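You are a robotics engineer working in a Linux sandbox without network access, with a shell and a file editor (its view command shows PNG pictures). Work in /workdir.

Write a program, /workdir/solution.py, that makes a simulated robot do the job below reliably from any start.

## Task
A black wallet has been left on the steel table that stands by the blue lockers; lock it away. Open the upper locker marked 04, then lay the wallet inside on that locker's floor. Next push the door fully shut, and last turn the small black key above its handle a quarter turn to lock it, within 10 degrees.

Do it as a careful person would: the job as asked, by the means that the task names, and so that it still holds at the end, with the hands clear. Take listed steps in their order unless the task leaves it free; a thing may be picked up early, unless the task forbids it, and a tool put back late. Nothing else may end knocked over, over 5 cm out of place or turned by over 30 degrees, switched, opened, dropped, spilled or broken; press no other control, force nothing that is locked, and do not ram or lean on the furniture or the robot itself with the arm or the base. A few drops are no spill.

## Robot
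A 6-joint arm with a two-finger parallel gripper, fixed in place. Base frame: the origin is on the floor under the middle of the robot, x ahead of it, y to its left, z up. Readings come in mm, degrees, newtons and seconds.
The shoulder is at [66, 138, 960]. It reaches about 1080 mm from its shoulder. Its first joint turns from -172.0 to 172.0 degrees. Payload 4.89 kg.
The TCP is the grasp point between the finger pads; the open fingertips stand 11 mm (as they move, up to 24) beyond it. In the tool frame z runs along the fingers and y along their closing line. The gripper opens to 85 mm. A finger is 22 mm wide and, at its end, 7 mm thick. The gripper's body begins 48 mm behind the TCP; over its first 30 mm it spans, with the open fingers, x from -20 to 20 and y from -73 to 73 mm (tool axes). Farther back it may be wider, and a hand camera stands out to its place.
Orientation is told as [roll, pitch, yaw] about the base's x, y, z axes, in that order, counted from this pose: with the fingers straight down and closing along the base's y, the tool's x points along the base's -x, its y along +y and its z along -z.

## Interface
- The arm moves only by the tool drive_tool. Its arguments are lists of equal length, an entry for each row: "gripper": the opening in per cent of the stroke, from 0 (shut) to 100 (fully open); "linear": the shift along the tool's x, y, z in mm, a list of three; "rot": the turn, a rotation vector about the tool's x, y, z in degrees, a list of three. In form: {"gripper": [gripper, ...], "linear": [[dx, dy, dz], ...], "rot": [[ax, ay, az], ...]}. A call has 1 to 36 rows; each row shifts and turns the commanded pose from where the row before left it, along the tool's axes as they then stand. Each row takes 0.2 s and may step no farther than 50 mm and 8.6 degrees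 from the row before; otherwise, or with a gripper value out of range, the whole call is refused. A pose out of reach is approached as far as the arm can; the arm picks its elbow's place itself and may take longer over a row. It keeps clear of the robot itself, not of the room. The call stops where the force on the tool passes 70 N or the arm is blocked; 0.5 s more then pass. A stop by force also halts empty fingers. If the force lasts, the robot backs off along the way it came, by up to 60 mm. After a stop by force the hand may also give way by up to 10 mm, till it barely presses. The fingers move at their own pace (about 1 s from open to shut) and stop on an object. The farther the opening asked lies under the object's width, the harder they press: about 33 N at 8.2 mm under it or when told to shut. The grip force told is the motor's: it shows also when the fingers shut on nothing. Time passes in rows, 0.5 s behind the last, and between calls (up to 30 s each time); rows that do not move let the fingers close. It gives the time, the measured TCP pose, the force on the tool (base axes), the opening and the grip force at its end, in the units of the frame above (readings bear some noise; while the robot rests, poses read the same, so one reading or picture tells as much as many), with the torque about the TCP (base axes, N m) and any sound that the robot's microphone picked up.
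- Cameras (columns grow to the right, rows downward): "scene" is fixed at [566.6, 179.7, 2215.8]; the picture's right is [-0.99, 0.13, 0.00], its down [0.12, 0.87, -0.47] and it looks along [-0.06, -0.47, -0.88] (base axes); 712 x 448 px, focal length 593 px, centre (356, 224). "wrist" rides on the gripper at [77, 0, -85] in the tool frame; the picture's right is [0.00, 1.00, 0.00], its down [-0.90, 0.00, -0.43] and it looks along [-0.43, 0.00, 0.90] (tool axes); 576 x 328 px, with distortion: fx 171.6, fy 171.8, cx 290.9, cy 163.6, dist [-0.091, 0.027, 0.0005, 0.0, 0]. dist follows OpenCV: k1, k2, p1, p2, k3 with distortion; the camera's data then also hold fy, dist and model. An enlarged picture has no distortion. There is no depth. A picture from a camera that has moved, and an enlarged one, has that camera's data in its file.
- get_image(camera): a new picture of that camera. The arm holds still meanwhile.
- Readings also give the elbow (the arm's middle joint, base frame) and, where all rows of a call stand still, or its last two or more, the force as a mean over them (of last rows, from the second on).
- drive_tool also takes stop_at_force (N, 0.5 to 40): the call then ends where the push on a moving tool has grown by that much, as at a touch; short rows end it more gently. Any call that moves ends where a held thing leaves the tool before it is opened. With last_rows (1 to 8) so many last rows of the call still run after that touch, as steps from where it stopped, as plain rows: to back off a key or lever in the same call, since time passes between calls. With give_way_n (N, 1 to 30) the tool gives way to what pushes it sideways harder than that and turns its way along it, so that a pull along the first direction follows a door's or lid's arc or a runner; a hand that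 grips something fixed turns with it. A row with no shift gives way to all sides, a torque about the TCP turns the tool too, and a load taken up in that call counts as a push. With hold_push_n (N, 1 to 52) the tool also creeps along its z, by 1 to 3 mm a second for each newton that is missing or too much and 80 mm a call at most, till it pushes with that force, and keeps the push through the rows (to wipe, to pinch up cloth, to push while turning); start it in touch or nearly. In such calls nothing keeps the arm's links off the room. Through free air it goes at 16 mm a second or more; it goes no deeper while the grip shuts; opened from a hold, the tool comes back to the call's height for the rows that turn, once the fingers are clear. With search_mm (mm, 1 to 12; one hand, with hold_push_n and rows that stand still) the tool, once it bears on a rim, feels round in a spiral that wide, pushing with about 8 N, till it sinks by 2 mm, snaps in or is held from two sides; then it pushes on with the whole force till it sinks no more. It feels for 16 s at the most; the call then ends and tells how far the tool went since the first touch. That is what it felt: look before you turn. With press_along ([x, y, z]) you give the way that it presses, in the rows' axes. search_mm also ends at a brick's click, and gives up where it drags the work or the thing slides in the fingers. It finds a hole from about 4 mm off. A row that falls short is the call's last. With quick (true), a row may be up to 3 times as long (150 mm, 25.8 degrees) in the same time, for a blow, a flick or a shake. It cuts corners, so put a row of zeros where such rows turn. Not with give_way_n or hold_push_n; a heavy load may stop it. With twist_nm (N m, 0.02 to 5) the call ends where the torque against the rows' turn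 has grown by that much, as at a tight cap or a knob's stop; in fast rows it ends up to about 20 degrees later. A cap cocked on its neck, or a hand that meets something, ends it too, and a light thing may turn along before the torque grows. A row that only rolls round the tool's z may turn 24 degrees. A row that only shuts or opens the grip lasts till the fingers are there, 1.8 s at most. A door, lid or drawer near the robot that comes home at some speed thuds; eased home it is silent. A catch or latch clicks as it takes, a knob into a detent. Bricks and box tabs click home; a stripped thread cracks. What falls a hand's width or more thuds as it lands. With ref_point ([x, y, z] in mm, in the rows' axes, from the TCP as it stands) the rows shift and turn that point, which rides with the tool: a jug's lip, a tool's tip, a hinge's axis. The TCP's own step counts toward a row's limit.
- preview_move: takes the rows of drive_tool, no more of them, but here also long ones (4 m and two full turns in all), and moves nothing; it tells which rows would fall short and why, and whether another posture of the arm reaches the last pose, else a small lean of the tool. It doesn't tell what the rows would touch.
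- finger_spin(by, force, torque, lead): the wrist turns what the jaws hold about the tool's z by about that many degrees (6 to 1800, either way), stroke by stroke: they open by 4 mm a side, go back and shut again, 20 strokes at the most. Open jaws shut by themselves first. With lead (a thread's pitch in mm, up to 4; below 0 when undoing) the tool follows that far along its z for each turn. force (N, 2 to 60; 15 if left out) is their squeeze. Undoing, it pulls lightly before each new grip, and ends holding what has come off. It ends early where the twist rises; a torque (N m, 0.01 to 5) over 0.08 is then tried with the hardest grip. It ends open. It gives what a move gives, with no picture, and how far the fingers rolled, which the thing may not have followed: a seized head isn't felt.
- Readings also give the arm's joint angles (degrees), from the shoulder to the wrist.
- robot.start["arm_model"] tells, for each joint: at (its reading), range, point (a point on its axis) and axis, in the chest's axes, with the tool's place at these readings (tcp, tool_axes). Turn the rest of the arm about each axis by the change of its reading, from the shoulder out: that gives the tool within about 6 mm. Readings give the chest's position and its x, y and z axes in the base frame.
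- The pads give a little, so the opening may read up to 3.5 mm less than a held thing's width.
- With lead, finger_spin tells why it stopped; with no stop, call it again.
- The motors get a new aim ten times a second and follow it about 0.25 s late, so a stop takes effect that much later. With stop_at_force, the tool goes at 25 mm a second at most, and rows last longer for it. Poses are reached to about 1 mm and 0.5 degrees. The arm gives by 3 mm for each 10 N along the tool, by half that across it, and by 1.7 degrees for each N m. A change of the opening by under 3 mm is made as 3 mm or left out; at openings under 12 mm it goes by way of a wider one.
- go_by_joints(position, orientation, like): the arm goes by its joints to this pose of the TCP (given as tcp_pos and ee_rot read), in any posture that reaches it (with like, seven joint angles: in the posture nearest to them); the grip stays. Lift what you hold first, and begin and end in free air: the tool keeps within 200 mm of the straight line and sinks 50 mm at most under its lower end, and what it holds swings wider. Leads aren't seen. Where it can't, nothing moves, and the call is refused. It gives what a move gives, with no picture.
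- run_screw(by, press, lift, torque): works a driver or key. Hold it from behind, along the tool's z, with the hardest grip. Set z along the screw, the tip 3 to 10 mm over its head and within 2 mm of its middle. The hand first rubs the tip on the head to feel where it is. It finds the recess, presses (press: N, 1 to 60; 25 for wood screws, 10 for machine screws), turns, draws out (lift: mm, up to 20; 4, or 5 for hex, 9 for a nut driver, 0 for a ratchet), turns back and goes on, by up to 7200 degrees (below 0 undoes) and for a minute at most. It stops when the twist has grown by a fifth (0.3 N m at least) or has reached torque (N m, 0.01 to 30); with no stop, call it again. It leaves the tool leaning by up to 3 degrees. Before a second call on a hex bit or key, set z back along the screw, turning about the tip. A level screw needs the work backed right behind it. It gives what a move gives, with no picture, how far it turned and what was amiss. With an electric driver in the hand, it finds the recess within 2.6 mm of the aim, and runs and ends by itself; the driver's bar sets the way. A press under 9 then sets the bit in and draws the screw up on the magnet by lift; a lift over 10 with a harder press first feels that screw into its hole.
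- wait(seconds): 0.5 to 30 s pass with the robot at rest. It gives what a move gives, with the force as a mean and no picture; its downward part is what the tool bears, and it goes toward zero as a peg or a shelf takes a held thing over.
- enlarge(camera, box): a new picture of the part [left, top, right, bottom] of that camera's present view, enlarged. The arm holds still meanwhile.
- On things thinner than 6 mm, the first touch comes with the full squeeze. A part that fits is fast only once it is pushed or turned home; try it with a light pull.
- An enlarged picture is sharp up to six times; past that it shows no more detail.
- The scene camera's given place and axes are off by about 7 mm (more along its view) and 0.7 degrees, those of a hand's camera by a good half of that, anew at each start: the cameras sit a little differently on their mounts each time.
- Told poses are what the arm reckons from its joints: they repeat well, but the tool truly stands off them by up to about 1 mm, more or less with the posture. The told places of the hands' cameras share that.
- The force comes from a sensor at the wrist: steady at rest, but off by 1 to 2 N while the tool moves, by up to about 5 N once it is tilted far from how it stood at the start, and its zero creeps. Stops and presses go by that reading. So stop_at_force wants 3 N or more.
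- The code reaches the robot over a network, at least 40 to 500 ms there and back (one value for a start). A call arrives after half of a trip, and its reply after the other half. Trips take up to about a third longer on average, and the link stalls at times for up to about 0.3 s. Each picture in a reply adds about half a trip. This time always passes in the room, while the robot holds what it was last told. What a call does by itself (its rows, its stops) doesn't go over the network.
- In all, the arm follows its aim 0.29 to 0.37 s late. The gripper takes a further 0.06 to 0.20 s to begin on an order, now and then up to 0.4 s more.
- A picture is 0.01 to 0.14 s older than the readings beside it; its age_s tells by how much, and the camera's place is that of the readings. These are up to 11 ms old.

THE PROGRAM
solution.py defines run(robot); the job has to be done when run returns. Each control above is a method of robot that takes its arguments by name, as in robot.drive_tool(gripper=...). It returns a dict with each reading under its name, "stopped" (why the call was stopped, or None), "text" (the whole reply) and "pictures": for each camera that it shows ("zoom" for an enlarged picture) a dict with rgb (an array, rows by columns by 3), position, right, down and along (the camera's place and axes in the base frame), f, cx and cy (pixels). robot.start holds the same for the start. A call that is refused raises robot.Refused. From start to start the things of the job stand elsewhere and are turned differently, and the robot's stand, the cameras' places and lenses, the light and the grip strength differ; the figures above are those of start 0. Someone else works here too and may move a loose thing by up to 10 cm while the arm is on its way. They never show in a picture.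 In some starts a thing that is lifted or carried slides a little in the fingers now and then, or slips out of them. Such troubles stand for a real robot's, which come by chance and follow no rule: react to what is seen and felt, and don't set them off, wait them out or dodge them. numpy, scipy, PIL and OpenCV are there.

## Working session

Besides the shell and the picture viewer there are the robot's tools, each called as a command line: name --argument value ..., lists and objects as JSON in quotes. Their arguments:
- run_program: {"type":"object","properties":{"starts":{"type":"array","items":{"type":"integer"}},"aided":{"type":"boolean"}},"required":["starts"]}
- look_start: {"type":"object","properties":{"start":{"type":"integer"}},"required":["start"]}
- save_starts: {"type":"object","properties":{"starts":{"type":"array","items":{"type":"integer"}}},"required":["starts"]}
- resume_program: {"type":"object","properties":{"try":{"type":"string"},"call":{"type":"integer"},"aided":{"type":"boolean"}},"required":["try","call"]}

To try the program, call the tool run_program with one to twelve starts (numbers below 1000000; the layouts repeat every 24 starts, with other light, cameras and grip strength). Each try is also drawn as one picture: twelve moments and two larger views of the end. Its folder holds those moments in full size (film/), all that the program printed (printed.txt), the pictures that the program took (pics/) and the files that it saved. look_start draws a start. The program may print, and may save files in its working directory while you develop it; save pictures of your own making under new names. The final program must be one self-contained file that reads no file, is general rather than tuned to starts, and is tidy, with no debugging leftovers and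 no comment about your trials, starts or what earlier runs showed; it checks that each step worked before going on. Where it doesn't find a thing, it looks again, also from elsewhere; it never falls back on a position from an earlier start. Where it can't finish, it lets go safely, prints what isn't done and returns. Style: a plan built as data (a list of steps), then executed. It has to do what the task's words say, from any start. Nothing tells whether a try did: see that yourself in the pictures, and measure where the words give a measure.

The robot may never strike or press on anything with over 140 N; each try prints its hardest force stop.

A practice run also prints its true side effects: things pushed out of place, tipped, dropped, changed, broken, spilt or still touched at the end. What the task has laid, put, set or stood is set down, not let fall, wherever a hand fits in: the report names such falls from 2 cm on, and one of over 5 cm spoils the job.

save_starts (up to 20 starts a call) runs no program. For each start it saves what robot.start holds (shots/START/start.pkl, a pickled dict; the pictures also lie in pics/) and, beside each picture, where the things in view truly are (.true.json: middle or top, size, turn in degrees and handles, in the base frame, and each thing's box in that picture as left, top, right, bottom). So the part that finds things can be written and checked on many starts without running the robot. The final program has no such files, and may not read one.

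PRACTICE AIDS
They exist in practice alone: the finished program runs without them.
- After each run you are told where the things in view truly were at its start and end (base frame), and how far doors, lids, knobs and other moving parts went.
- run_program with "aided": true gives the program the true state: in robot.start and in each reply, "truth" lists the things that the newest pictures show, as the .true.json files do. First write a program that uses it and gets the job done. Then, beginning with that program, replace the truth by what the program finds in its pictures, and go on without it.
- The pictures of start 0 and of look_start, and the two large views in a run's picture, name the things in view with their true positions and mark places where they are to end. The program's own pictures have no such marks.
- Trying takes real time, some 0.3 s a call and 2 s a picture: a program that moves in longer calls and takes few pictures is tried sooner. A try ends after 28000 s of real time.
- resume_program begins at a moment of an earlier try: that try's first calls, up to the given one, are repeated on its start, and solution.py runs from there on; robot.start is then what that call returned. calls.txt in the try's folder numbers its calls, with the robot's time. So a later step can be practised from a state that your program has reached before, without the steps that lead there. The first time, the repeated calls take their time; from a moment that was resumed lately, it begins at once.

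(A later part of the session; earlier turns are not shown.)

```bash
cd /workdir; cat src/90_job.py
```

```text
# ---------------------------------------------------------------- the job

IN = np.array([1.0, 0.0, 0.0])
SHUT_HAND, OPEN_HAND = hand_balls(0), hand_balls(FULL_OPENING)
FINGERLESS = hand_balls(0, fingers=False)
PINCHING_HAND = hand_balls(50, fingers=False)
LADEN_HAND = hand_balls(WALLET[2], fingers=False, wallet=True)
AJAR, WIDE_OPEN = 45.0, 88.0    # the door's angles
LONGEST_STROKE = 130.0
LOCKED = -90.0                  # the hand's roll on the turned key
TABLE_REGION = [(TABLE_FRONT - 10, TABLE_BACK - 40), (TABLE_RIGHT + 40, TABLE_LEFT - 20)]
LOCKER_REGION = [(0, 380), (-DOOR_WIDTH + 40, -40)]


def clear_of_handle(height):
    """A height on the door; those of the handle and key are skipped."""
    return height + 260 * (height > 1240)


def stroke(centre, goal):
    """The way toward goal that one stroke draws the wallet."""
    return (goal - centre) * LONGEST_STROKE / max(np.linalg.norm(goal - centre), LONGEST_STROKE)


def edge_margin(yaw):
    """How far the wallet's middle stays on the table, for a pinch at that slant."""
    return 21 - np.abs(yaw) / 4.5


class Job:
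    """The steps of the job.  Each checks its result and raises Failed if it is amiss."""

    def __init__(self, robot):
        self.robot, self.arm = robot, Arm(robot)
        self.plan = Planner(Kinematics(robot.start))
        self.mount = np.zeros(6)
        self.wallet = None          # as last seen, in the locker frame
        self.wallet_is_in = "room"  # or "hand", or "locker"
        self.pinch_yaw = 0.0
        self.key_roll = 0.0
        self.variety = 0.0          # how far the hand's poses stray from the liked ones

    @property
    def frame(self):
        return self.plan.frame

    # ------------------------------------------------------------ moving and looking

    def travel(self, goal):
        """Go to a posture by a free path; tells whether there was one."""
        arm, plan = self.arm, self.plan
        if self.wallet_is_in == "hand":
            path = plan.route(arm.joints, goal, LADEN_HAND, level=True)
        else:
            path = plan.route(arm.joints, goal, hand_balls(arm.asked), self.wallet)
        if path is None:
            return False
        dev_route(self, path, LADEN_HAND if self.wallet_is_in == "hand" else hand_balls(arm.asked))  # DEV
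        if arm.follow(*plan.poses(path), pace=48):
            raise Failed("the arm was stopped on its way: " + arm.reading["stopped"])
        if np.abs(arm.joints - goal).max() > 8:
            raise Failed("the arm did not reach its posture")
        return True

    def begin(self, motion, hand, **ranges):
        """Choose a motion's settings and bring the hand to its first pose."""
        for variety in (self.variety, 1, 1, 1, 1):
            chosen = self.plan.choose(motion, hand, variety, **ranges)
            if self.travel(self.plan.kin.inverse(chosen.places[0], chosen.axes[0])):
                self.arm.move(chosen.places[0], chosen.axes[0])
                return chosen
        raise Failed("there is no free path for the arm")

    def look_from(self, **ranges):
        """A picture past the open fingers, from a pose within these ranges."""
        def motion(x, y, z, yaw, pitch):
            return self.frame.point(vec(x, y, z)), self.frame.tool(yaw, pitch), self.plan.door

        self.begin(motion, OPEN_HAND, **ranges)
        self.arm.grip(FULL_OPENING)
        return self.arm.view(self.mount)

    def follow_wallet(self, reach):
        """Find the wallet again around its last place; gives how far off that it lies."""
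        centre = self.wallet.centre
        floor, region = (TABLE_TOP, TABLE_REGION) if centre[2] < LOCKER_FLOOR else (LOCKER_FLOOR, LOCKER_REGION)
        near = [np.clip([middle - reach, middle + reach], *span) for middle, span in zip(centre, region)]
        seen = find_wallet(self.arm.view(self.mount), self.frame, floor, near)
        if not seen:
            raise Failed("the wallet is no longer there")
        self.wallet = seen
        return np.linalg.norm(seen.centre - centre)

    def wallet_on_table(self):
        for y, z in ((-560, 1060), (-750, 1100), (-450, 1120)):
            view = self.look_from(x=(-150, -80, -30), y=(y - 120, y, y + 100),
                                     z=(z - 40, z, z + 90), yaw=(-50, -10, 10), pitch=(30, 45, 55))
            seen = find_wallet(view, self.frame, TABLE_TOP, TABLE_REGION)
            if seen:
                return seen
        return None

    def wallet_in_locker(self):
        for x, z in ((-50, 1040), (0, 1060)):
            view = self.look_from(x=(x - 50, x, x + 40), y=(-170, -140, -110),
                                     z=(z - 30, z, z + 60), yaw=(-20, 0, 30), pitch=(15, 30, 45))
            seen = find_wallet(view, self.frame, LOCKER_FLOOR, LOCKER_REGION)
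            if seen:
                return seen
        return None

    def check_door(self, expected):
        self.plan.door = door_angle(self.arm.view(self.mount), self.frame, expected)
        if abs(self.plan.door - expected) > 8:
            raise Failed(f"the door stands at {self.plan.door:.0f} degrees")

    # ------------------------------------------------------------ finding the lockers

    def find_lockers(self):
        arm = self.arm
        views = [View(self.robot.start["pictures"]["wrist"]).masked(arm.tcp, arm.axes, arm.opening)]
        for turn in (60, -120, -60, None):
            frame, cover = find_lockers(views)
            dev_found(self, "rough", frame, cover)  # DEV
            if cover > 0.8:
                self.plan.frame = frame
                return
            if turn is not None:
                arm.touch(30 * unit((self.plan.kin.base - arm.tcp) * [1, 1, 0]), 10)
                arm.move(arm.tcp, spin(arm.axes.T, turn).T, stop_at_force=10)
                views.append(arm.view(self.mount))
        raise Failed("the blue doors are not in sight")

    def bend_wrist(self):
        arm, plan = self.arm, self.plan
        if arm.joints[4] > 0:
            before, after = plan.crossing(arm.joints, OPEN_HAND)
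            if not self.travel(before):
                raise Failed("there is no free path for the arm")
            pose = plan.kin.forward(after)
            try:
                arm.swap_posture(pose["tcp"][0], pose["axes"][0], after)
            except self.robot.Refused:
                arm.follow(*plan.poses([before, after]))
        if arm.joints[4] > 0:
            raise Failed("the wrist did not bend over")

    def measure_doors(self):
        """Pictures at three rolls of the hand and a touch also show the camera's error."""
        arm, frame = self.arm, self.frame
        rolls = np.r_[np.linspace(84, -84, 7), -56, -28, 0, 0, 0]
        nearness = np.r_[np.zeros(10), 0.5, 1]

        def motion(x, y, z, yaw, pitch):
            places = frame.point(vec(x + (-75 - x) * nearness, y, z))
            return places, frame.tool(yaw, pitch, rolls), 0

        arm.grip(0)
        places, axes, _ = self.begin(motion, SHUT_HAND, x=(-190, -150, -100),
                                     y=(-160, -110, -60), z=(1080, 1160, 1230),
                                     yaw=(-20, 0, 20), pitch=(-15, 0, 20))
        views = []
        for index in (0, 3, 6):
            arm.move(places[index], axes[index])
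            views.append(arm.view(np.zeros(6)))
        seen, _, agreeing = fit_lockers(views, frame)
        dev_found(self, "seen", seen, agreeing)  # DEV
        if agreeing < 100 or np.linalg.norm(seen.origin - frame.origin) > 50:
            raise Failed("the doors do not look as they should")
        arm.move(places[-3], axes[-3])
        arm.move(seen.point(frame.local(places[-1]) + 15 * IN), axes[-1])
        if not arm.touch(seen.way(65 * IN), 4, 2):
            raise Failed("the door is not felt")
        touched = arm.tip(seen.way(IN))
        arm.move(places[-2], axes[-2])
        if abs(seen.local(touched)[0]) > 25:
            raise Failed("the door is not felt where it was seen")
        self.plan.frame, self.mount, agreeing = fit_lockers(views, seen, [touched])
        dev_found(self, "felt", self.frame, (agreeing, self.mount.round(2).tolist(), touched.tolist()))  # DEV

    # ------------------------------------------------------------ opening

    def pull_door(self):
        arm, frame, ajar = self.arm, self.frame, self.plan.door
        if ajar > AJAR - 5:
            return
        share = np.r_[0, np.linspace(0, 1, 16), 1]
        back = np.r_[65, np.zeros(16), 55][:, None]

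        def motion(pitch, tilt, yaw, lag):
            opened = ajar + (AJAR - ajar) * share + 0 * pitch
            axes = frame.tool(yaw + lag * share - opened, pitch + tilt * share)
            return frame.on_door(HANDLE, opened) - back * axes[..., 2], axes, opened

        arm.grip(45)
        places, axes, _ = self.begin(motion, hand_balls(25, fingers=False), pitch=(-15, 0, 15),
                                     tilt=(-15, 0, 15), yaw=(-15, 0, 15), lag=(0, 0, 45))
        arm.move(places[1], axes[1], 15)
        arm.grip(0)
        if not 7 < arm.opening < 16:
            raise Failed("the handle is not between the fingers")
        stopped = arm.follow(places[2:-1], axes[2:-1], 7, rest=1)
        pulled = not stopped and arm.opening > 7
        arm.grip(45)
        arm.shift(-55 * arm.axes[:, 2])
        self.check_door(AJAR if pulled else ajar)
        if not pulled:
            raise Failed("the door did not follow the hand")

    def swing_door(self):
        arm, frame, ajar = self.arm, self.frame, self.plan.door
        share = np.r_[0, np.linspace(0, 1, 10), 1]
        back = np.r_[35, np.zeros(10), 30]

        def motion(height, pitch, tilt, first, last, roll):
            opened = ajar + (WIDE_OPEN - ajar) * share + 0 * pitch
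            heading = first + (last - first) * share
            axes = frame.tool(heading - opened, pitch + tilt * share, roll)
            lean = np.radians(np.minimum(heading, 90))
            spot = vec(DOOR_THICKNESS + 30 * np.cos(lean) + back,
                       30 * np.sin(lean) - DOOR_WIDTH, clear_of_handle(height))
            push = frame.way(spin(-IN, -opened))
            return tip_at(frame.on_door(spot, opened), axes, push), axes, opened

        arm.grip(0)
        places, axes, _ = self.begin(motion, FINGERLESS, height=(1020, 1200, 1450),
                                     pitch=(-30, 0, 30), tilt=(-20, 0, 20), first=(50, 75, 170),
                                     last=(60, 100, 185), roll=(-150, 60, 150))
        self.check_door(ajar)
        if not arm.follow(places[1:-1], axes[1:-1], 9, rest=1):
            arm.move(places[-1], axes[-1])
        self.check_door(WIDE_OPEN - 1)

    # ------------------------------------------------------------ the wallet

    def hover(self, goal, edge, **ranges):
        """Bring the shut hand over the wallet, set for one stroke toward goal.

        Gives the spot to press, from the wallet's middle.  It keeps inside the edge of
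        what bears the wallet, and lies to the rear, so that the front does not snag."""
        centre = self.wallet.centre
        way = stroke(centre, goal)
        share = np.r_[0, 0, np.linspace(0, 1, 4), 1][:, None]
        lift = np.r_[15, 18, np.zeros(4), 30][:, None] * UP
        back = np.r_[100, np.zeros(6)][:, None]

        def spot(rear):
            x, y, _ = way / (np.linalg.norm(way) + 1)
            inside = edge + 26 - centre[0] - min(way[0], 0)
            return vec(np.maximum(-rear * x, inside), -rear * y, WALLET[2] / 2)

        def motion(rear, yaw, pitch, roll):
            axes = self.frame.tool(yaw + 0 * share[:, 0], pitch, roll)
            tips = self.frame.point(centre + spot(rear) + way * share + lift)
            return tip_at(tips, axes, -UP) - back * axes[..., 2], axes, self.plan.door

        rear = 30 if np.linalg.norm(way) > 50 else 0
        self.arm.grip(0)
        chosen = self.begin(motion, FINGERLESS, rear=(-35, rear, rear), roll=(-18, 0, 18), **ranges)
        return spot(chosen.settings["rear"])

    def slide(self, goal, within, edge, **ranges):
        """Draw the wallet to goal under the fingertips, with a look after each stroke."""
        arm, frame = self.arm, self.frame
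        for _ in range(14):
            spot = self.hover(goal, edge, **ranges)
            moved, centre = self.follow_wallet(LONGEST_STROKE + 15), self.wallet.centre
            if np.linalg.norm((goal - centre) * [1, 0.5, 0]) < within:
                return
            if moved > 10:
                continue
            arm.move(tip_at(frame.point(centre + spot + 15 * UP), arm.axes, -UP))
            push = 10 + arm.settle()[2]
            if arm.touch(-22 * UP, 4, 2):
                arm.press(-UP, push, rest=3)
                arm.press(-UP, push, frame.way(stroke(centre, goal)))
                self.wallet = self.wallet._replace(centre=centre + stroke(centre, goal))
            arm.shift(30 * UP)
        raise Failed("the wallet does not follow the fingertips")

    def pinch_poses(self, middle, yaw):
        """Poses from above and behind down to a pinch of the wallet's overhang."""
        slant = np.radians(yaw)
        short = middle[..., 0] - TABLE_FRONT + 3 + TIP_HALF[0] * np.abs(np.sin(slant))
        back = short / np.cos(slant) + TIP_REACH + np.array([45, 70, 60, 25, 0])
        lift = np.array([90, 40, 0, 0, 0])[:, None] * UP
        places = self.frame.point(middle - back[..., None] * spin(IN, yaw) + lift)
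        return places, self.frame.tool(yaw, np.array([20, 10, 0, 0, 0]), 90), self.plan.door

    def slide_to_edge(self):
        def at_edge(y, yaw):
            return vec(TABLE_FRONT + edge_margin(yaw), y, TABLE_TOP + WALLET[2] / 2)

        if self.wallet_is_in != "room":
            return
        self.wallet = self.wallet_on_table()
        if not self.wallet:
            if not self.wallet_in_locker():
                raise Failed("the wallet is not in sight")
            self.wallet_is_in = "locker"
            return
        pinch = self.plan.choose(lambda y, yaw: self.pinch_poses(at_edge(y, yaw), yaw),
                                 PINCHING_HAND, y=(-750, -450, -420), yaw=(-30, 0, 0)).settings
        self.pinch_yaw = pinch["yaw"]
        for short, within in ((30, 18), (0, 4)):
            self.slide(at_edge(**pinch) + short * IN, within, TABLE_FRONT,
                       yaw=(-60, 0, 40), pitch=(22, 42, 55))

    def pick_up(self):
        arm, yaw = self.arm, self.pinch_yaw
        if self.wallet_is_in != "room":
            return
        arm.grip(50)
        self.begin(lambda yaw: self.pinch_poses(self.wallet.centre, yaw), PINCHING_HAND,
                   yaw=(yaw, yaw, yaw))
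        moved = self.follow_wallet(130)
        if moved > 25 or self.wallet.centre[0] - TABLE_FRONT > edge_margin(yaw) + 8:
            raise Failed("the wallet does not lie over the edge")
        places, axes, _ = self.pinch_poses(self.wallet.centre, yaw)
        arm.follow(places[1:-1], axes[1:-1], 20)
        arm.move(places[-2], axes[-2])
        if arm.touch(places[-1] - arm.tcp, 6):
            arm.shift(-5 * arm.axes[:, 2])
        arm.grip(0)
        if abs(arm.opening - WALLET[2]) > 4.5:
            arm.grip(50)
            arm.move(places[2], axes[2])
            raise Failed("the wallet is not between the fingers")
        self.wallet_is_in = "hand"
        arm.shift(75 * UP, 15)
        self.check_hold()

    def check_hold(self):
        self.arm.settle()
        dev_check(self)  # DEV
        if self.arm.opening < WALLET[2] - 6:
            self.wallet_is_in = "room"
            raise Failed("the wallet slipped out")

    def lower_and_let_go(self, floor):
        arm, resting = self.arm, floor + WALLET[2] / 2
        felt = arm.touch((resting - 6 - arm.tcp[2]) * UP, 3, 2)
        self.check_hold()
        if not felt or arm.tcp[2] > resting + 6:
            arm.shift(20 * UP)
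            raise Failed("the wallet does not come to rest")
        arm.grip(70)
        self.wallet_is_in = "room"
        middle = self.frame.local(arm.tcp + 48 * arm.axes[:, 2])
        heading = self.frame.local(arm.tcp + arm.axes[:, 2]) - self.frame.local(arm.tcp)
        turned = np.degrees(np.arctan2(heading[1], heading[0])) - self.pinch_yaw
        self.wallet = self.wallet._replace(centre=middle, yaw=self.wallet.yaw + round(turned))
        arm.shift(15 * UP - 55 * arm.axes[:, 2], 15)

    def set_down(self):
        arm, frame = self.arm, self.frame
        if self.wallet_is_in == "locker":
            return
        left = np.r_[np.linspace(1, 0, 6), 0]
        back = np.r_[np.zeros(6), 58][:, None]

        def motion(y, yaw, side, high, swing):
            axes = frame.tool(yaw + swing * left, 0, 90)
            tips = vec(-3 - 118 * left, y + side * left,
                       LOCKER_FLOOR + 34 + high * left * (2 - left))
            places = tip_at(frame.point(tips), axes, frame.way(IN))
            return places - back * (axes[..., 2] + UP / 10), axes, self.plan.door

        places, axes, _ = self.begin(motion, LADEN_HAND, y=(-150, -135, -115), yaw=(-20, 0, 20),
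                                     side=(-120, -10, 40), high=(0, 0, 350), swing=(-40, 0, 40))
        self.check_hold()
        if arm.follow(places[1:-1], axes[1:-1], 25):
            raise Failed("the hand was stopped on its way into the locker")
        arm.move(places[-2], axes[-2])
        self.lower_and_let_go(LOCKER_FLOOR)
        self.wallet_is_in = "locker"

    def slide_in(self):
        for _ in range(3):
            self.wallet = self.wallet_in_locker()
            if not self.wallet:
                self.wallet_is_in = "room"
                raise Failed("the wallet is not in sight in the locker")
            (x, _, z), yaw, _ = self.wallet
            depth = np.abs(spin(IN, -yaw)) @ WALLET / 2
            if x - depth > DOOR_THICKNESS + 10:
                return
            self.slide(vec(DOOR_THICKNESS + 22 + depth, -122, z), 8, 0,
                       yaw=(-40, 0, 40), pitch=(20, 35, 55))
        raise Failed("the wallet is still in the door's way")

    # ------------------------------------------------------------ shutting and locking

    def shut_door(self):
        arm, frame, ajar = self.arm, self.frame, self.plan.door
        share = np.r_[0, np.linspace(0, 1, 14), 1]
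        back = np.r_[35, np.zeros(14), 50]
        lean, inward = ajar / WIDE_OPEN, frame.way(IN)

        def motion(height, pitch, end_pitch, first, last, roll):
            opened = ajar * (1 - share) + 0 * pitch
            axes = frame.tool((first * lean - ajar) * (1 - share) + last * share,
                              pitch + (end_pitch - pitch) * share, roll)
            spot = frame.on_door(vec(-back, HANDLE[1], clear_of_handle(height)), opened)
            return tip_at(spot, axes, frame.way(spin(IN, -opened))), axes, opened

        arm.grip(0)
        places, axes, _ = self.begin(motion, FINGERLESS, height=(1000, 1180, 1450),
                                     pitch=(-35, 0, 35), end_pitch=(-25, 0, 25), first=(20, 65, 88),
                                     last=(-25, 0, 20), roll=(-150, 0, 150))
        if not arm.follow(places[1:-3], axes[1:-3], 9):
            arm.follow([places[-3], places[-2] + inward * 6], axes[-3:-1], 2, stop_at_force=12)
        for force in (15, 30, 48):
            arm.press(inward, force, rest=5)
            gap = -frame.local(arm.tip(inward))[0]
            dev_note("gap", gap)  # DEV
            if not 2 < gap < 30:
                break
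        arm.shift(inward * (min(gap, 0) - 50))
        if gap < -5:
            self.check_door(ajar)
            raise Failed("the fingertips missed the door")
        self.plan.door = np.degrees(gap / -HANDLE[1]) if gap > 2 else 0.0
        if gap > 2:
            raise Failed(f"the door stays {gap:.0f} mm open")

    def turn_key(self):
        arm, frame = self.arm, self.frame
        rolls = np.r_[self.key_roll, np.linspace(self.key_roll, LOCKED - 2, 24), LOCKED - 2]
        back = np.r_[60, np.full(24, 9), 75][:, None]

        def motion(yaw):
            return frame.point(KEY - back * IN + 0 * yaw[..., None]), frame.tool(yaw, 0, rolls), 0

        arm.grip(35)
        places, axes, _ = self.begin(motion, hand_balls(35, fingers=False), yaw=(0, 0, 0))
        arm.move(places[1], axes[1], 10, within=1.5)
        arm.grip(0)
        if not 1.5 < arm.opening < 7:
            raise Failed("the key is not between the fingers")
        arm.follow(places[2:-1], axes[2:-1], rest=1, twist_nm=1.5)
        if 1.5 < arm.opening < 7:
            self.key_roll = max(-angle_between(arm.axes, frame.tool()), LOCKED)
        dev_check(self)  # DEV
        arm.grip(35)
        arm.shift(places[-1] - places[-2])
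        if self.key_roll > LOCKED + 5:
            raise Failed("the key did not make its quarter turn")

    def stand_back(self):
        def motion(x, y, z):
            places = self.frame.point(vec(x, y, z))
            return places, np.broadcast_to(self.frame.tool(0, 0, LOCKED), places.shape + (3,)), 0

        self.begin(motion, hand_balls(35), x=(-190, -180, -130), y=(-280, -226, -170),
                   z=(1380, 1442, 1480))
        self.check_door(0)

    # ------------------------------------------------------------ after a failure

    def get_clear(self):
        """Let go of the handle or key, and ease off whatever the hand bears on."""
        arm = self.arm
        force = arm.settle()
        if self.wallet_is_in == "hand":
            if arm.opening < WALLET[2] - 6:
                self.wallet_is_in = "room"
        elif arm.asked == 0 and arm.opening > 1.5:
            arm.grip(40)
            arm.shift(-55 * arm.axes[:, 2], 15)
            force = arm.settle()
        if np.linalg.norm(force) > 12:
            arm.shift(15 * unit(force), 5)

    def give_up(self):
        """Put the wallet back on the table if it is still in the hand."""
        def motion(yaw):
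            places, axes, door = self.pinch_poses(self.wallet.centre, yaw)
            return places[..., -1:, :] + 50 * UP, axes[..., -1:, :, :], door

        if self.wallet_is_in == "hand":
            self.begin(motion, LADEN_HAND, yaw=(self.pinch_yaw,) * 3)
            self.lower_and_let_go(TABLE_TOP)


# After a failure the plan is taken up again that many steps back.
Step = namedtuple("Step", "name action back")

PLAN = [
    Step("find the lockers", Job.find_lockers, 0),
    Step("bend the wrist to face them", Job.bend_wrist, 0),
    Step("measure the doors", Job.measure_doors, 0),
    Step("pull door 04 ajar", Job.pull_door, 0),
    Step("swing the door wide open", Job.swing_door, 1),
    Step("slide the wallet over the table's edge", Job.slide_to_edge, 0),
    Step("pick up the wallet", Job.pick_up, 1),
    Step("set the wallet on the locker's floor", Job.set_down, 2),
    Step("slide the wallet in", Job.slide_in, 3),
    Step("push the door shut", Job.shut_door, 0),
    Step("turn the key", Job.turn_key, 1),
    Step("draw the hand back", Job.stand_back, 0),
]
TRIES = 4


def attempt(action, job):
    """Run an action; gives what went wrong, or None."""
    try:
        action(job)
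    except (Failed, job.robot.Refused) as trouble:
        return str(trouble)
    return None


def run(robot):
    job, failures, index = Job(robot), Counter(), 0
    dev_start(job)  # DEV
    while index < len(PLAN):
        step = PLAN[index]
        print("##", step.name)  # DEV
        job.variety = 0.4 if failures[step.name] else 0.0
        trouble = attempt(step.action, job)
        if trouble is None:
            index += 1
            continue
        print(f"Trouble with '{step.name}': {trouble}.")
        attempt(Job.get_clear, job)
        failures[step.name] += 1
        if failures[step.name] == TRIES:
            attempt(Job.give_up, job)
            print("Not done: " + "; ".join(left.name for left in PLAN[index:]) + ".")
            return
        index -= step.back
    print("Done: the wallet is locked in locker 04.")
```

```bash
cd /workdir; cat src/25_sight.py; cat dev/devsay.py dev/faults.py
```

```text
# ---------------------------------------------------------------- sight

class View:
    """A picture and its camera."""

    def __init__(self, picture):
        self.rgb = np.asarray(picture["rgb"], np.float32)
        self.position = np.array(picture["position"], float)
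        self.axes = np.stack([picture[name] for name in ("right", "down", "along")], 1)
        self.focal = np.array([picture["f"], picture.get("fy", picture["f"])])
        self.centre = np.array([picture["cx"], picture["cy"]])
        self.dist = picture.get("dist", np.zeros(5))
        self.clear = np.ones(self.rgb.shape[:2], np.float32)

    def masked(self, tcp, axes, opening):
        """Marks the part of the picture that the hand fills."""
        gap, tip = opening / 2, TIP_REACH - 16 * (opening / FULL_OPENING) ** 2
        half = np.array([(0.7 * gap - 2, -47), (0.7 * gap - 2, tip - 18), (gap - 3, tip + 2),
                         (gap + 10, tip + 2), (gap + 15, tip - 12), (gap + 15, tip - 39),
                         (gap + 33, tip - 41), (gap / 4 + 72, -68)])
        y, z = np.vstack([half, half[::-1] * [-1, 1]]).T
        cv2.fillPoly(self.clear, [np.int32(self.pixels(tcp + vec(12, y, z) @ axes.T))], 0)
        return self

    def remounted(self, error):
        """The same picture, its camera shifted and turned by an error of the mount."""
        view = copy.copy(self)
        view.position = self.position + self.axes @ error[:3]
        view.axes = self.axes @ Rotation.from_rotvec(error[3:], degrees=True).as_matrix()
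        return view

    def pixels(self, points):
        seen = (points - self.position) @ self.axes
        x, y = (np.clip(seen[..., i] / np.maximum(seen[..., 2], 1e-3), -4, 4) for i in (0, 1))
        k1, k2, p1, p2, k3 = self.dist
        r2 = x * x + y * y
        scale = 1 + r2 * (k1 + r2 * (k2 + r2 * k3))
        bent = vec(x * scale + 2 * p1 * x * y + p2 * (r2 + 2 * x * x),
                   y * scale + 2 * p2 * x * y + p1 * (r2 + 2 * y * y))
        return self.centre + self.focal * bent

    def read(self, image, pixels):
        """An image's values at pixels, and whether the room shows there."""
        at = [pixels[..., 1], pixels[..., 0]]
        return (ndimage.map_coordinates(image, at, order=1, mode="nearest"),
                ndimage.map_coordinates(self.clear, at, order=1) > 0.99)

    def blue_rays(self, columns):
        """A fan of rays, and for each from -1 to 1 whether it meets door blue."""
        half = 1.15 * self.centre / self.focal
        step = 2 * half[0] / columns
        x, y = np.meshgrid(*(np.arange(-h, h, step) for h in half))
        rays = vec(x, y, 1).reshape(-1, 3) @ self.axes.T
        red, green, blue = cv2.GaussianBlur(self.rgb, (0, 0), 1).transpose(2, 0, 1)
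        share = (blue - np.maximum(red, green)) / (blue + 15)
        pixels = self.pixels(self.position + rays)
        values, clear = self.read(share, pixels)
        inside = ((0 <= pixels) & (pixels < share.shape[::-1])).all(1)
        return rays[inside], np.clip((values - 0.17) / 0.06, -1.0 * clear, 1)[inside]


def meets_door(origin, rays, door, depth=0.0):
    """Which rays, in the locker frame, meet the door's rectangle at that depth."""
    (right, left), (bottom, top) = door
    with np.errstate(divide="ignore", invalid="ignore"):
        far = (depth - origin[0]) / rays[:, 0]
        y, z = origin[1] + far * rays[:, 1], origin[2] + far * rays[:, 2]
    return (far > 0) & (right < y) & (y < left) & (bottom < z) & (z < top)


def find_lockers(views):
    """The frame in which the four doors best cover the blue, and how well (up to 1)."""
    fans = [(view.position, *view.blue_rays(110)) for view in views]
    bins = np.arange(-2500, 2500, 5.0)
    across = np.arange(-400, 401, 5.0)
    pattern = 1.0 * np.any([(y[0] < across) & (across < y[1]) for y, _ in DOORS], 0)

    def best_along(yaw, depth):
        votes = np.zeros(len(bins))
        for position, rays, blue in fans:
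            origin, turned = spin(position, -yaw), spin(rays, -yaw)
            if origin[0] < depth:
                far = (depth - origin[0]) / np.maximum(turned[:, 0], 1e-6)
                y, z = origin[1] + far * turned[:, 1], origin[2] + far * turned[:, 2]
                on = np.any([(low < z) & (z < high) for _, (low, high) in DOORS[::2]], 0)
                on &= np.abs(y) < bins[-1]
                votes += np.bincount(np.int32((y[on] - bins[0]) / 5 + 0.5), blue[on], len(bins))
        cover = np.correlate(votes, pattern, "same")
        return cover.max(), yaw, depth, bins[cover.argmax()]

    found = sorted(best_along(yaw, depth) for yaw in range(-180, 180, 6)
                   for depth in range(250, 1400, 25))[-4:]
    for turn, shift in ((2.0, 12.0), (0.7, 4.0)):
        found = sorted(best_along(yaw + turn * i, depth + shift * k) for _, yaw, depth, _ in found
                       for i in range(-3, 4) for k in range(-3, 4))[-2:]
    cover, yaw, depth, side = found[-1]
    all_blue = sum(np.maximum(blue, 0).sum() for _, _, blue in fans)
    return Frame(*spin([depth, side, 0], yaw)[:2], yaw), cover / max(all_blue, 300)


def door_rims():
    """Points on the rims of the doors, and the way off the door at each."""
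    points, ways = [], []
    for (right, left), (bottom, top) in DOORS:
        for y, way in ((right, -1), (left, 1)):
            points += [(0, y, z) for z in np.arange(bottom + 20, top - 10, 12)]
            ways += [(0, way, 0)] * (len(points) - len(ways))
        for z, way in ((bottom, -1), (top, 1)):
            points += [(0, y, z) for y in np.arange(right + 20, left - 10, 12)]
            ways += [(0, 0, way)] * (len(points) - len(ways))
    return np.array(points, float), np.array(ways, float)


def rim_sightings(view, frame, reach):
    """Rim points, the pixels where the blue ends near them, and the rims' normals."""
    points, ways = door_rims()
    at, off, along = (view.pixels(frame.point(points + step))
                      for step in (0, ways, np.cross(ways, [1, 0, 0])))
    normal = (along - at)[:, ::-1] * [1, -1]
    normal /= np.linalg.norm(normal, axis=1, keepdims=True) + 1e-9
    sharpness = dot(off - at, normal)
    normal *= np.sign(sharpness)[:, None]
    steps = np.arange(-reach - 3, reach + 3.1, 0.5)
    tint = cv2.GaussianBlur(view.rgb[..., 2] - view.rgb[..., :2].mean(2), (0, 0), 0.8)
    profile, clear = view.read(tint, at[:, None] + steps[:, None] * normal[:, None])
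    drop = np.maximum(profile[:, :-1] - profile[:, 1:], 0)
    peak = drop[:, 6:-6].argmax(1) + 6
    near = drop * (np.abs(np.arange(drop.shape[1]) - peak[:, None]) <= 5)
    offset = near ** 2 @ (steps[:-1] + 0.25) / ((near ** 2).sum(1) + 1e-9)
    good = clear.all(1) & (np.abs(sharpness) > 0.25) & (near.sum(1) > 15)
    return points[good], (at + offset[:, None] * normal)[good], normal[good]


def fit_lockers(views, frame, touches=()):
    """The frame and the error of the camera's mount that fit wrist views of the doors
    and points felt on them; also how many rim points agree."""
    guess = np.r_[frame.origin[:2], frame.yaw, np.zeros(6)]
    for reach in (16, 8, 4, 3):
        sightings = [rim_sightings(view.remounted(guess[3:]), Frame(*guess[:3]), reach)
                     for view in views]

        def rim_misses(x):
            return np.concatenate([
                dot(view.remounted(x[3:]).pixels(Frame(*x[:3]).point(points)) - pixels, normals)
                for view, (points, pixels, normals) in zip(views, sightings)])

        def misses(x):
            rims = rim_misses(x)
            felt = [Frame(*x[:3]).local(point)[0] / 0.1 for point in touches]
            return np.r_[rims / np.sqrt(1 + (8 * rims / reach) ** 2), felt, x[3:] / MOUNT_PLAY]

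        guess = optimize.least_squares(misses, guess, x_scale=np.r_[3, 3, 0.5, MOUNT_PLAY]).x
    return Frame(*guess[:3]), guess[3:], int((np.abs(rim_misses(guess)) < 1).sum())


def door_angle(view, frame, expected):
    """How far door 04 stands open: of the angles that fit, the nearest to the expected."""
    rays, blue = view.blue_rays(220)
    origin, rays = frame.local(view.position), spin(rays, -frame.yaw)
    others = np.any([meets_door(origin, rays, door) for door in DOORS[1:]], 0)
    angles, cover = np.arange(0, 108.0), []
    for opened in angles:
        faces = [meets_door(spin(origin, opened), spin(rays, opened), DOORS[0], depth)
                 for depth in (0, DOOR_THICKNESS)]
        cover.append(blue[others | faces[0] | faces[1]].sum())
    dev_door(angles, cover, expected, len(blue))  # DEV
    return angles[np.argmax(cover - 0.0015 * len(blue) * np.abs(angles - expected))]


Sighting = namedtuple("Sighting", "centre yaw match")


def match_wallet(view, frame, floor, region, scale, yaws):
    """The best fit of the wallet's dark outline with its centre in a region of a floor."""
    xs, ys = (np.arange(low - 85, high + 85, scale) for low, high in region)
    height = floor + WALLET[2] / 2
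    light = np.log(cv2.GaussianBlur(view.rgb.mean(2), (0, 0), 0.7) + 8)
    flat, clear = view.read(light, view.pixels(frame.point(vec(xs[:, None], ys, height))))
    slope = np.gradient(cv2.GaussianBlur(flat, (0, 0), 1.5), scale)
    clear = np.float32(ndimage.binary_erosion(clear, iterations=2))
    slope = [np.float32(part * clear / (np.hypot(*slope) + 0.025)) for part in slope]
    eye = frame.local(view.position)
    smear = (np.mean(region, 1) - eye[:2]) / (eye[2] - height) * WALLET[2] / 3
    rim, best = int(85 / scale), Sighting(None, 0.0, -1.0)
    for yaw in yaws:
        kernels = np.zeros((3, 2 * rim + 1, 2 * rim + 1), np.float32)
        for side in range(4):
            out, along = spin([[1, 0, 0], [0, 1, 0]], yaw + 90 * side)[:, :2]
            depth, half = WALLET[side % 2] / 2 + abs(smear @ out), WALLET[1 - side % 2] / 2 - 8
            line = depth * out + np.arange(-half, half, 0.5)[:, None] * along
            i, k = np.int32(np.round(line / scale) + rim).T
            for kernel, weight in zip(kernels, (*out, 1)):
                np.add.at(kernel, (i, k), weight)
        along_x, along_y, shown = (cv2.filter2D(image, -1, kernel)[rim:-rim, rim:-rim]
                                   for image, kernel in zip((*slope, clear), kernels))
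        match = (along_x + along_y) / np.maximum(shown, 0.6 * kernels[2].sum())
        i, k = np.unravel_index(match.argmax(), match.shape)
        if match[i, k] > best.match:
            best = Sighting(vec(xs[rim + i], ys[rim + k], height), yaw, match[i, k])
    return best


def find_wallet(view, frame, floor, region):
    """Where the wallet lies in a region of a floor, or None."""
    rough = match_wallet(view, frame, floor, region, 2.5, range(0, 180, 6))
    near = [(middle - 16, middle + 16) for middle in rough.centre[:2]]
    fine = match_wallet(view, frame, floor, near, 1.0, range(0, 180, 3))
    dev_wallet(view, frame, rough, fine)  # DEV
    return fine if fine.match > 0.52 else None


DEV = {}
def dev_say(a, tag=''):
    l=a.reading; F=DEV.get('frame')
    p=np.array(l['tcp_pos']); f=np.array(l['contact_force']); R=a.axes
    if F is not None: p=F.local(p); f=spin(f,-F.yaw); R=spin(R.T,-F.yaw).T
    e=Rotation.from_matrix(R@TOOL_LEVEL.T).as_euler('ZYX',degrees=True)
    extra=[x for x in l['text'].split('\n') if x.split(':')[0] not in ('t','tcp_pos','ee_rot','contact_force','wrist_torque','opening','grip_force','joint angles','elbow','chest position','chest axes') and not x.startswith('joints allow')]
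    print('  %.1f p%s e%s F%s T%s o%.1f/%.0f q%s %s %s'%(l['t'],np.round(p,1).tolist(),np.round(e,1).tolist(),np.round(f,1).tolist(),np.round(a.axes.T@l['wrist_torque'],2).tolist(),l['opening'],l['grip_force'],np.round(a.joints).astype(int).tolist(),tag or '',' | '.join(extra)[:260]))
def dev_truth(reading):
    return {x['name']:x for x in reading['truth']}
def dev_frame(start):
    T=dev_truth(start); a=T['top right locker key']['axis']; p=T['top right locker door']['pivot']
    return Frame(p[0],p[1],np.degrees(np.arctan2(-a[1],-a[0])))
import warnings; warnings.simplefilter('ignore')
def dev_choice(pl,settings,room,tcp,axes,door,hand):
    q=pl.kin.inverse(tcp,axes); why='unreachable'
    if not np.isnan(q).any():
        pl.clearance(q,hand,door); gaps,radii,lim=pl.dev
        names='leftlk rwall lowlk h02 table ped wall back cab nozzle pipe bottle button door handle cam'.split()
        G=np.array(gaps)-radii; k,i,b=np.unravel_index(G.argmin(),G.shape)
        why=[f'{names[k]} ball{b-28} at{i}','stand','body','self','joint','j5s','reach'][np.array(lim).min(1).argmin()]
    print('   choose',' '.join('%s=%.0f'%kv for kv in settings.items()),'room %.0f'%room,why,'q',np.round(q[0]).tolist() if why!='unreachable' else '')
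import pickle,time
def dev_start(job):
    DEV.update(job=job,n=0,T=None,true=None)
    try: job.robot.start['truth']
    except KeyError: return
    DEV['T']=dev_truth(job.robot.start)
    if 'top right locker key' in DEV['T'] and 'top right locker door' in DEV['T']:
        F=dev_frame(job.robot.start); DEV['true']=DEV['frame']=Frame(F.origin[0],F.origin[1],45*round(F.yaw/45))
def dev_note(*a): print('   note',*a)
def dev_found(job,tag,F,extra):
    T=DEV.get('true'); at=np.array([0,-226.,0])
    if T is None: DEV['frame']=F
    print('   FRAME',tag,np.round(np.r_[F.origin[:2],F.yaw],2).tolist(),'err',None if T is None else np.round(np.r_[(T.local(F.point(at))-at)[:2],F.yaw-T.yaw],2).tolist(),extra)
def dev_picture(arm,r):
    T=DEV['T']=dev_truth(r) if 'truth' in r else None
    DEV['n']=DEV.get('n',0)+1; job=DEV['job']; F=job.frame
    if not DEV.get('dry'):
        pickle.dump(dict(pic=r['pictures']['wrist'],tcp=arm.tcp,axes=arm.axes,opening=arm.opening,truth=T,mount=job.mount,door=job.plan.door,frame=None if F is None else (F.origin[0],F.origin[1],F.yaw)),open('view%02d.pkl'%DEV['n'],'wb'))
    return r['pictures']['wrist']
def dev_true(name):
    T=DEV.get('T') or {}
    if name not in T: return None
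    v=T[name]; F=DEV['job'].frame
    return v['now'] if 'now' in v else (np.round(F.local(np.array(v['centre'],float)),1).tolist(),round((v['yaw']-F.yaw)%180),v['tilt'])
def dev_wallet(view,frame,rough,fine):
    print('   WALLET view%d'%DEV['n'],'%.2f'%rough.match,np.round(fine.centre,1).tolist(),fine.yaw,'%.2f'%fine.match,'true',dev_true('wallet'))
def dev_door(angles,cover,expected,n):
    print('   DOOR view%d'%DEV.get('n',0),'expected %.0f'%expected,'best',angles[np.argmax(cover)],'with prior',angles[np.argmax(cover-0.0015*n*np.abs(angles-expected))],'true',dev_true('top right locker door') if 'job' in DEV else '')
def dev_check(job):
    if DEV.get('dry'): return
    dev_picture(job.arm,job.robot.get_image(camera='wrist')); T=DEV['T'] or {}
    w=T.get('wallet')
    print('   CHECK view%d'%DEV['n'],'o%.1f'%job.arm.opening,'held',w and np.round(job.arm.axes.T@(w['centre']-job.arm.tcp),1).tolist(),dev_true('wallet'),'key',dev_true('top right locker key'))
def dev_route(job,path,hand):
    P,R=job.plan.poses(path); q=np.vstack([np.linspace(a,b,12) for a,b in zip(path,path[1:])])
    c=job.plan.clearance(np.vstack([q[:1]]*6+[q]+[q[-1:]]*6),hand,wallet=None if job.wallet_is_in=='hand' else job.wallet)
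    print('   route',len(path),len(P),'room %.0f'%c[6:-6].min(),'ends %.0f %.0f'%(c[0],c[-1]))
import builtins
def print(*a,**k):
    if DEV.get('dry') or 'job' not in DEV: return builtins.print(*a,**k)
    with open('log.txt','a') as f: builtins.print(*a,file=f)
    if a and str(a[0]).startswith(('FAILED','Not done','Done','Trouble')): builtins.print(*a)

FAULT=Counter()
def once(name,n=0):
    FAULT[name]+=1
    if FAULT[name]==n+1: print('Trouble injected:',name); return True
_run=run
def run(robot):
    FAULT.clear(); return _run(robot)
_wot=Job.wallet_on_table
def wot(self):
    w=_wot(self)
    return w._replace(centre=w.centre+[-60,75,0]) if w and once('belief') else w
Job.wallet_on_table=wot
_follow=Arm.follow
def follow(self,places,axes,pace=40.0,rest=0,**o):
    if pace==7 and once('handle lost'):
        _follow(self,places[:6],axes[:6],pace,1); self.grip(45); self.shift(-45*self.axes[:,2]); self.grip(0)
        return _follow(self,places[6:]-40*axes[6:,:,2],axes[6:],pace,1)
    if 'twist_nm' in o and once('key half'): return _follow(self,places[:10],axes[:10],pace,rest,**o)
    return _follow(self,places,axes,pace,rest,**o)
Arm.follow=follow
_pp=Job.pick_up
def pp(self):
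    if self.wallet_is_in=='room' and once('edge belief'): self.wallet=self.wallet._replace(centre=self.wallet.centre+[0,-50,0])
    _pp(self)
PLAN[6]=PLAN[6]._replace(action=pp)
_ch=Job.check_hold
def ch(self):
    if once('drop over table'): self.arm.grip(45); self.arm.settle(); self.arm.grip(0)
    _ch(self)
Job.check_hold=ch
_ll=Job.lower_and_let_go
def ll(self,floor):
    if once('drop in locker'): self.arm.grip(60); self.arm.shift(-45*self.arm.axes[:,2]); self.arm.grip(0)
    _ll(self,floor)
Job.lower_and_let_go=ll
```

```bash
cd /workdir; ls runs | tail -30; cut -c1-190 runs/021_start1/log.txt | tail -40; cat dev/dry.py
```

```text
015_start112
015_start113
015_start117
015_start97
016_start108
017_start108
018_start108
019_start121
019_start122
019_start124
019_start126
019_start128
019_start130
019_start132
019_start134
019_start138
019_start139
019_start142
019_start143
020_start145
020_start146
020_start148
020_start150
020_start151
020_start156
020_start163
020_start164
021_start0
021_start1
021_start3
## pull door 04 ajar
  44.4 p[-116.2, -113.0, 1159.8] e[-0.4, -0.1, -0.1] F[2.6, 0.7, -2.2] T[-0.07, 0.33, -0.03] o45.5/0 q[8, -29, 130, 11, -98, 0]  mean force: [2.66, 0.53, -2.04]
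   choose pitch=-0 tilt=-0 yaw=11 lag=29 room 27 handle ball3 at16 q [-54.0, -37.0, 107.0, -19.0, -25.0, 1.0]
   route 4 16 room 34 ends 87 34
  50.1 p[-105.3, -237.7, 1337.4] e[11.0, -0.5, -0.0] F[1.7, 0.3, -1.6] T[-0.02, 0.23, -0.02] o45.5/0 q[-54, -37, 107, -19, -25, 1]  
  51.2 p[-105.4, -237.4, 1337.1] e[11.0, -0.6, 0.0] F[1.0, 0.7, -1.1] T[-0.07, 0.16, -0.02] o45.5/0 q[-54, -37, 107, -19, -25, 1]  
  53.1 p[-41.9, -224.3, 1337.5] e[11.5, -0.6, 0.0] F[0.6, 0.7, -1.8] T[-0.08, 0.23, -0.04] o45.5/0 q[-35, -25, 102, -13, -44, 1]  
  55.0 p[-41.5, -225.7, 1338.2] e[11.3, -0.2, 0.3] F[1.9, -2.1, -1.0] T[-0.26, 0.41, 0.18] o11.3/24 q[-35, -25, 102, -13, -44, 1]  mean force: [1.48, -1.06, -1.21]
Trouble injected: handle lost
  58.5 p[-111.1, -201.7, 1338.2] e[4.4, -0.8, -0.0] F[-3.4, -8.1, 1.2] T[-0.02, 0.03, 0.17] o11.5/24 q[-34, -37, 107, -19, -51, 1]  
  60.6 p[-111.0, -200.7, 1338.0] e[4.4, -0.8, 0.1] F[1.6, 0.2, -2.5] T[-0.02, 0.35, -0.02] o45.3/0 q[-34, -37, 107, -19, -52, 1]  mean force: [1.44, 0.05, -2.18]
  62.1 p[-152.8, -203.5, 1336.0] e[4.8, -0.7, -0.3] F[0.4, 0.2, -1.8] T[-0.04, 0.28, -0.02] o45.3/0 q[-68, -51, 110, -29, -17, 2]  
  64.0 p[-152.3, -203.2, 1336.0] e[4.9, -0.7, -0.4] F[1.1, 0.6, -1.0] T[-0.07, 0.14, -0.04] o0.0/19 q[-69, -52, 109, -30, -16, 2]  mean force: [1.17, 0.34, -1.18]
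  65.3 p[-154.4, -199.5, 1337.0] e[4.3, -0.2, -0.2] F[0.5, 0.2, -1.4] T[-0.02, 0.21, -0.04] o0.0/19 q[-69, -52, 109, -32, -17, 0]  out of reach, approached as far as the arm can: row 2 (row 
  67.0 p[-154.4, -199.6, 1337.0] e[4.3, -0.3, 0.0] F[1.1, 0.7, -1.0] T[-0.1, 0.14, -0.03] o45.5/0 q[-69, -52, 109, -32, -17, 1]  mean force: [0.87, 0.41, -1.04]
  68.1 p[-154.6, -199.4, 1336.1] e[4.2, -0.3, 0.0] F[0.8, 1.0, -1.9] T[-0.13, 0.28, -0.04] o45.5/0 q[-69, -52, 109, -32, -17, 1]  out of reach, approached as far as the arm can: row 1 (row 1
   DOOR view4 expected 0 best 14.0 with prior 0.0 true 18.3
Trouble with 'pull door 04 ajar': the door did not follow the hand.
## pull door 04 ajar
   choose pitch=-4 tilt=3 yaw=14 lag=26 room 27 handle ball3 at16 q [-57.0, -39.0, 110.0, -7.0, -20.0, 11.0]
   choose pitch=6 tilt=-13 yaw=2 lag=37 room 27 handle ball3 at16 q [-40.0, -33.0, 100.0, -31.0, -48.0, -5.0]
   choose pitch=-1 tilt=-1 yaw=4 lag=36 room 27 handle ball3 at16 q [-44.0, -38.0, 107.0, -19.0, -41.0, 1.0]
   choose pitch=13 tilt=2 yaw=3 lag=17 room 27 handle ball3 at16 q [-39.0, -28.0, 92.0, -43.0, -49.0, -12.0]
   choose pitch=-0 tilt=6 yaw=3 lag=38 room 27 handle ball3 at16 q [-42.0, -37.0, 107.0, -20.0, -45.0, 0.0]
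Trouble with 'pull door 04 ajar': there is no free path for the arm.
## pull door 04 ajar
   choose pitch=2 tilt=-4 yaw=11 lag=29 room 27 handle ball3 at16 q [-54.0, -34.0, 104.0, -26.0, -25.0, -5.0]
   choose pitch=1 tilt=-4 yaw=7 lag=33 room 27 handle ball3 at16 q [-48.0, -36.0, 105.0, -23.0, -35.0, -2.0]
   choose pitch=5 tilt=-12 yaw=11 lag=28 room 27 handle ball3 at16 q [-54.0, -32.0, 101.0, -33.0, -25.0, -10.0]
   choose pitch=-5 tilt=0 yaw=7 lag=32 room 27 handle ball3 at16 q [-49.0, -40.0, 111.0, -11.0, -34.0, 7.0]
   choose pitch=-6 tilt=-2 yaw=2 lag=37 room 27 handle ball3 at16 q [-39.0, -40.0, 112.0, -10.0, -49.0, 5.0]
Trouble with 'pull door 04 ajar': there is no free path for the arm.
## pull door 04 ajar
   choose pitch=-5 tilt=1 yaw=9 lag=31 room 27 handle ball3 at16 q [-51.0, -40.0, 111.0, -9.0, -31.0, 8.0]
   choose pitch=10 tilt=6 yaw=9 lag=12 room 27 handle ball3 at16 q [-49.0, -29.0, 96.0, -42.0, -33.0, -16.0]
   choose pitch=9 tilt=7 yaw=6 lag=15 room 27 stand q [-45.0, -31.0, 97.0, -38.0, -40.0, -11.0]
   choose pitch=-10 tilt=4 yaw=15 lag=25 room 27 handle ball3 at16 q [-56.0, -43.0, 118.0, 12.0, -21.0, 26.0]
   choose pitch=10 tilt=-8 yaw=14 lag=27 room 27 handle ball3 at16 q [-55.0, -27.0, 96.0, -46.0, -24.0, -23.0]
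Trouble with 'pull door 04 ajar': there is no free path for the arm.
Not done: pull door 04 ajar; swing the door wide open; slide the wallet over the table's edge; pick up the wallet; set the wallet on the locker's floor; slide the wallet in; push the door sh
# kinematic dry run of the job on saved starts, vision replaced by the fake's state
import sys,time,io,contextlib; sys.path.insert(0,'/workdir/dev')
import numpy as np,pickle,json
from scipy.spatial.transform import Rotation
from scipy.optimize import least_squares
G={}; exec(compile(open('/workdir/solution.py').read(),'solution.py','exec'),G)
class Fake:
    class Refused(Exception): pass
    def __init__(s,n,seed):
        s.start=pickle.load(open(f'/workdir/shots/{n}/start.pkl','rb')); s.things=json.load(open(f'/workdir/shots/{n}/pics/000_scene.true.json'))['things']
        s.start['truth']=s.things; s.r=dict(s.start); s.K=G['Kinematics'](s.start); s.q=np.array(s.start['joint angles'])[s.K.JOINTS]
        f=s.K.forward(s.q); s.p,s.R=f['tcp'][0],f['axes'][0]; s.rows=0; s.hold=None; s.o=85.
        F=G['dev_frame'](s.start); rng=s.rng=np.random.default_rng(seed*100+n); s.F=G['Frame'](*(np.r_[F.origin[:2],F.yaw]+rng.normal(size=3)*[1,1,.2]))
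        w=[t for t in s.things if t['name']=='wallet'][0]; s.w=s.F.local(np.array(w['centre'],float)); s.yaw=rng.uniform(0,180)
        if seed: s.w[:2]=np.clip(s.w[:2]+rng.uniform(-70,70,2),[-30,-900],[275,-390])
        G['find_lockers']=lambda v:(s.F,1); G['fit_lockers']=lambda *a:(s.F,np.zeros(6),500); G['door_angle']=lambda v,f,e:e
        G['find_wallet']=lambda v,f,fl,*a: G['Sighting'](s.w.copy(),int(s.yaw),1) if abs(s.w[2]-9-fl)<3 else None
        G['DEV']['dry']=1
    def out(s,stop=None):
        q=s.K.inverse(s.p,s.R)
        if s.q[4]>0:
            def e(x):
                f=s.K.forward(x); return np.r_[f['tcp'][0]-s.p,200*(f['axes'][0]-s.R).ravel()]
            q=least_squares(e,s.q).x
        s.q=q
        if s.hold is not None: s.w=s.F.local(s.p+s.R@s.hold)
        s.r.update(tcp_pos=s.p.copy(),ee_rot=Rotation.from_matrix(s.R@G['TOOL_DOWN']).as_euler('xyz',degrees=True),stopped=stop,text='',opening=s.o); s.r['joint angles']=np.insert(s.q,2,0)
        return dict(s.r)
    def tip(s,way): return s.F.local(s.p-G['tip_at'](np.zeros(3),s.R,way))
    def drive_tool(s,gripper,linear,rot,**k):
        p0=s.p.copy(); stop=None; UP=G['UP']; IN=s.F.way(G['IN'])
        for l,r in zip(linear,rot):
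            assert np.linalg.norm(l)<=50 and np.linalg.norm(r)<=8.6
            d=s.R@l; s.p=s.p+d; s.R=s.R@Rotation.from_rotvec(r,degrees=True).as_matrix(); s.rows+=1
            if s.q[4]>0: s.out()
            if 'stop_at_force' in k:
                if d[2]<-.9*np.linalg.norm(d):
                    gap=(s.p[2]-(944 if s.p[2]>925 else 889)) if s.hold is not None else s.tip(-UP)[2]-s.w[2]-9
                    if gap<0: s.p=s.p-gap*UP; stop='touch'; break
                elif s.p[2]>960 and s.tip(IN)[0]>0: s.p=s.p-s.tip(IN)[0]*IN; stop='touch'; break
        if 'hold_push_n' in k and k['hold_push_n']<14: s.w=s.w+s.F.local(s.p)-s.F.local(p0)
        g=gripper[-1]*.85; L=s.F.local(s.p)
        if g>0: s.o=g; s.hold=None
        elif s.o not in(11,4,17) and s.o>0:
            s.o=0
            if abs(s.R[2,1])>.99 and np.linalg.norm(L-s.w)<70 and abs(L[2]-889)<3: s.hold=s.R.T@(s.F.point(s.w)-s.p); s.o=17
            if np.linalg.norm(L-G['HANDLE'])<8: s.o=11
            if np.linalg.norm(L-G['KEY'])<14: s.o=4
        return s.out(stop)
    def go_by_joints(s,position,orientation,like):
        s.q=np.array(like)[s.K.JOINTS]; f=s.K.forward(s.q); s.p,s.R=f['tcp'][0],f['axes'][0]; return s.out()
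    def wait(s,**k): return s.out()
    get_image=enlarge=wait
if __name__=='__main__':
    verbose=sys.argv[1]=='v'; seed=int(sys.argv[2])
    for n in map(int,sys.argv[3:]):
        b=io.StringIO(); t=time.time(); f=Fake(n,seed); w0=f.w.round()
        with contextlib.redirect_stdout(b): G['run'](f)
        L=b.getvalue().split('\n'); open(f'/tmp/dry{n}.txt','w').write(b.getvalue())
        print('=====',n,'%.0fs'%(time.time()-t),f.rows,'rows',w0[:2],[l for l in L if 'FAILED' in l or 'Not done' in l or 'Trouble' in l])
        cur=''
        for l in L:
            if l.startswith('##'): cur=l[3:25]
            if 'choose' in l and (verbose or float(l.split('room ')[1].split()[0])<17): print('  ',cur,l[9:].split(' q ')[0])
            if 'route' in l and (verbose or float(l.split('room ')[1].split()[0])<min(14,min(map(float,l.split()[-2:]))-4)+100*(min(map(float,l.split()[-2:]))<0) or int(l.split()[2])>80): print('  ',cur,l.strip())
```

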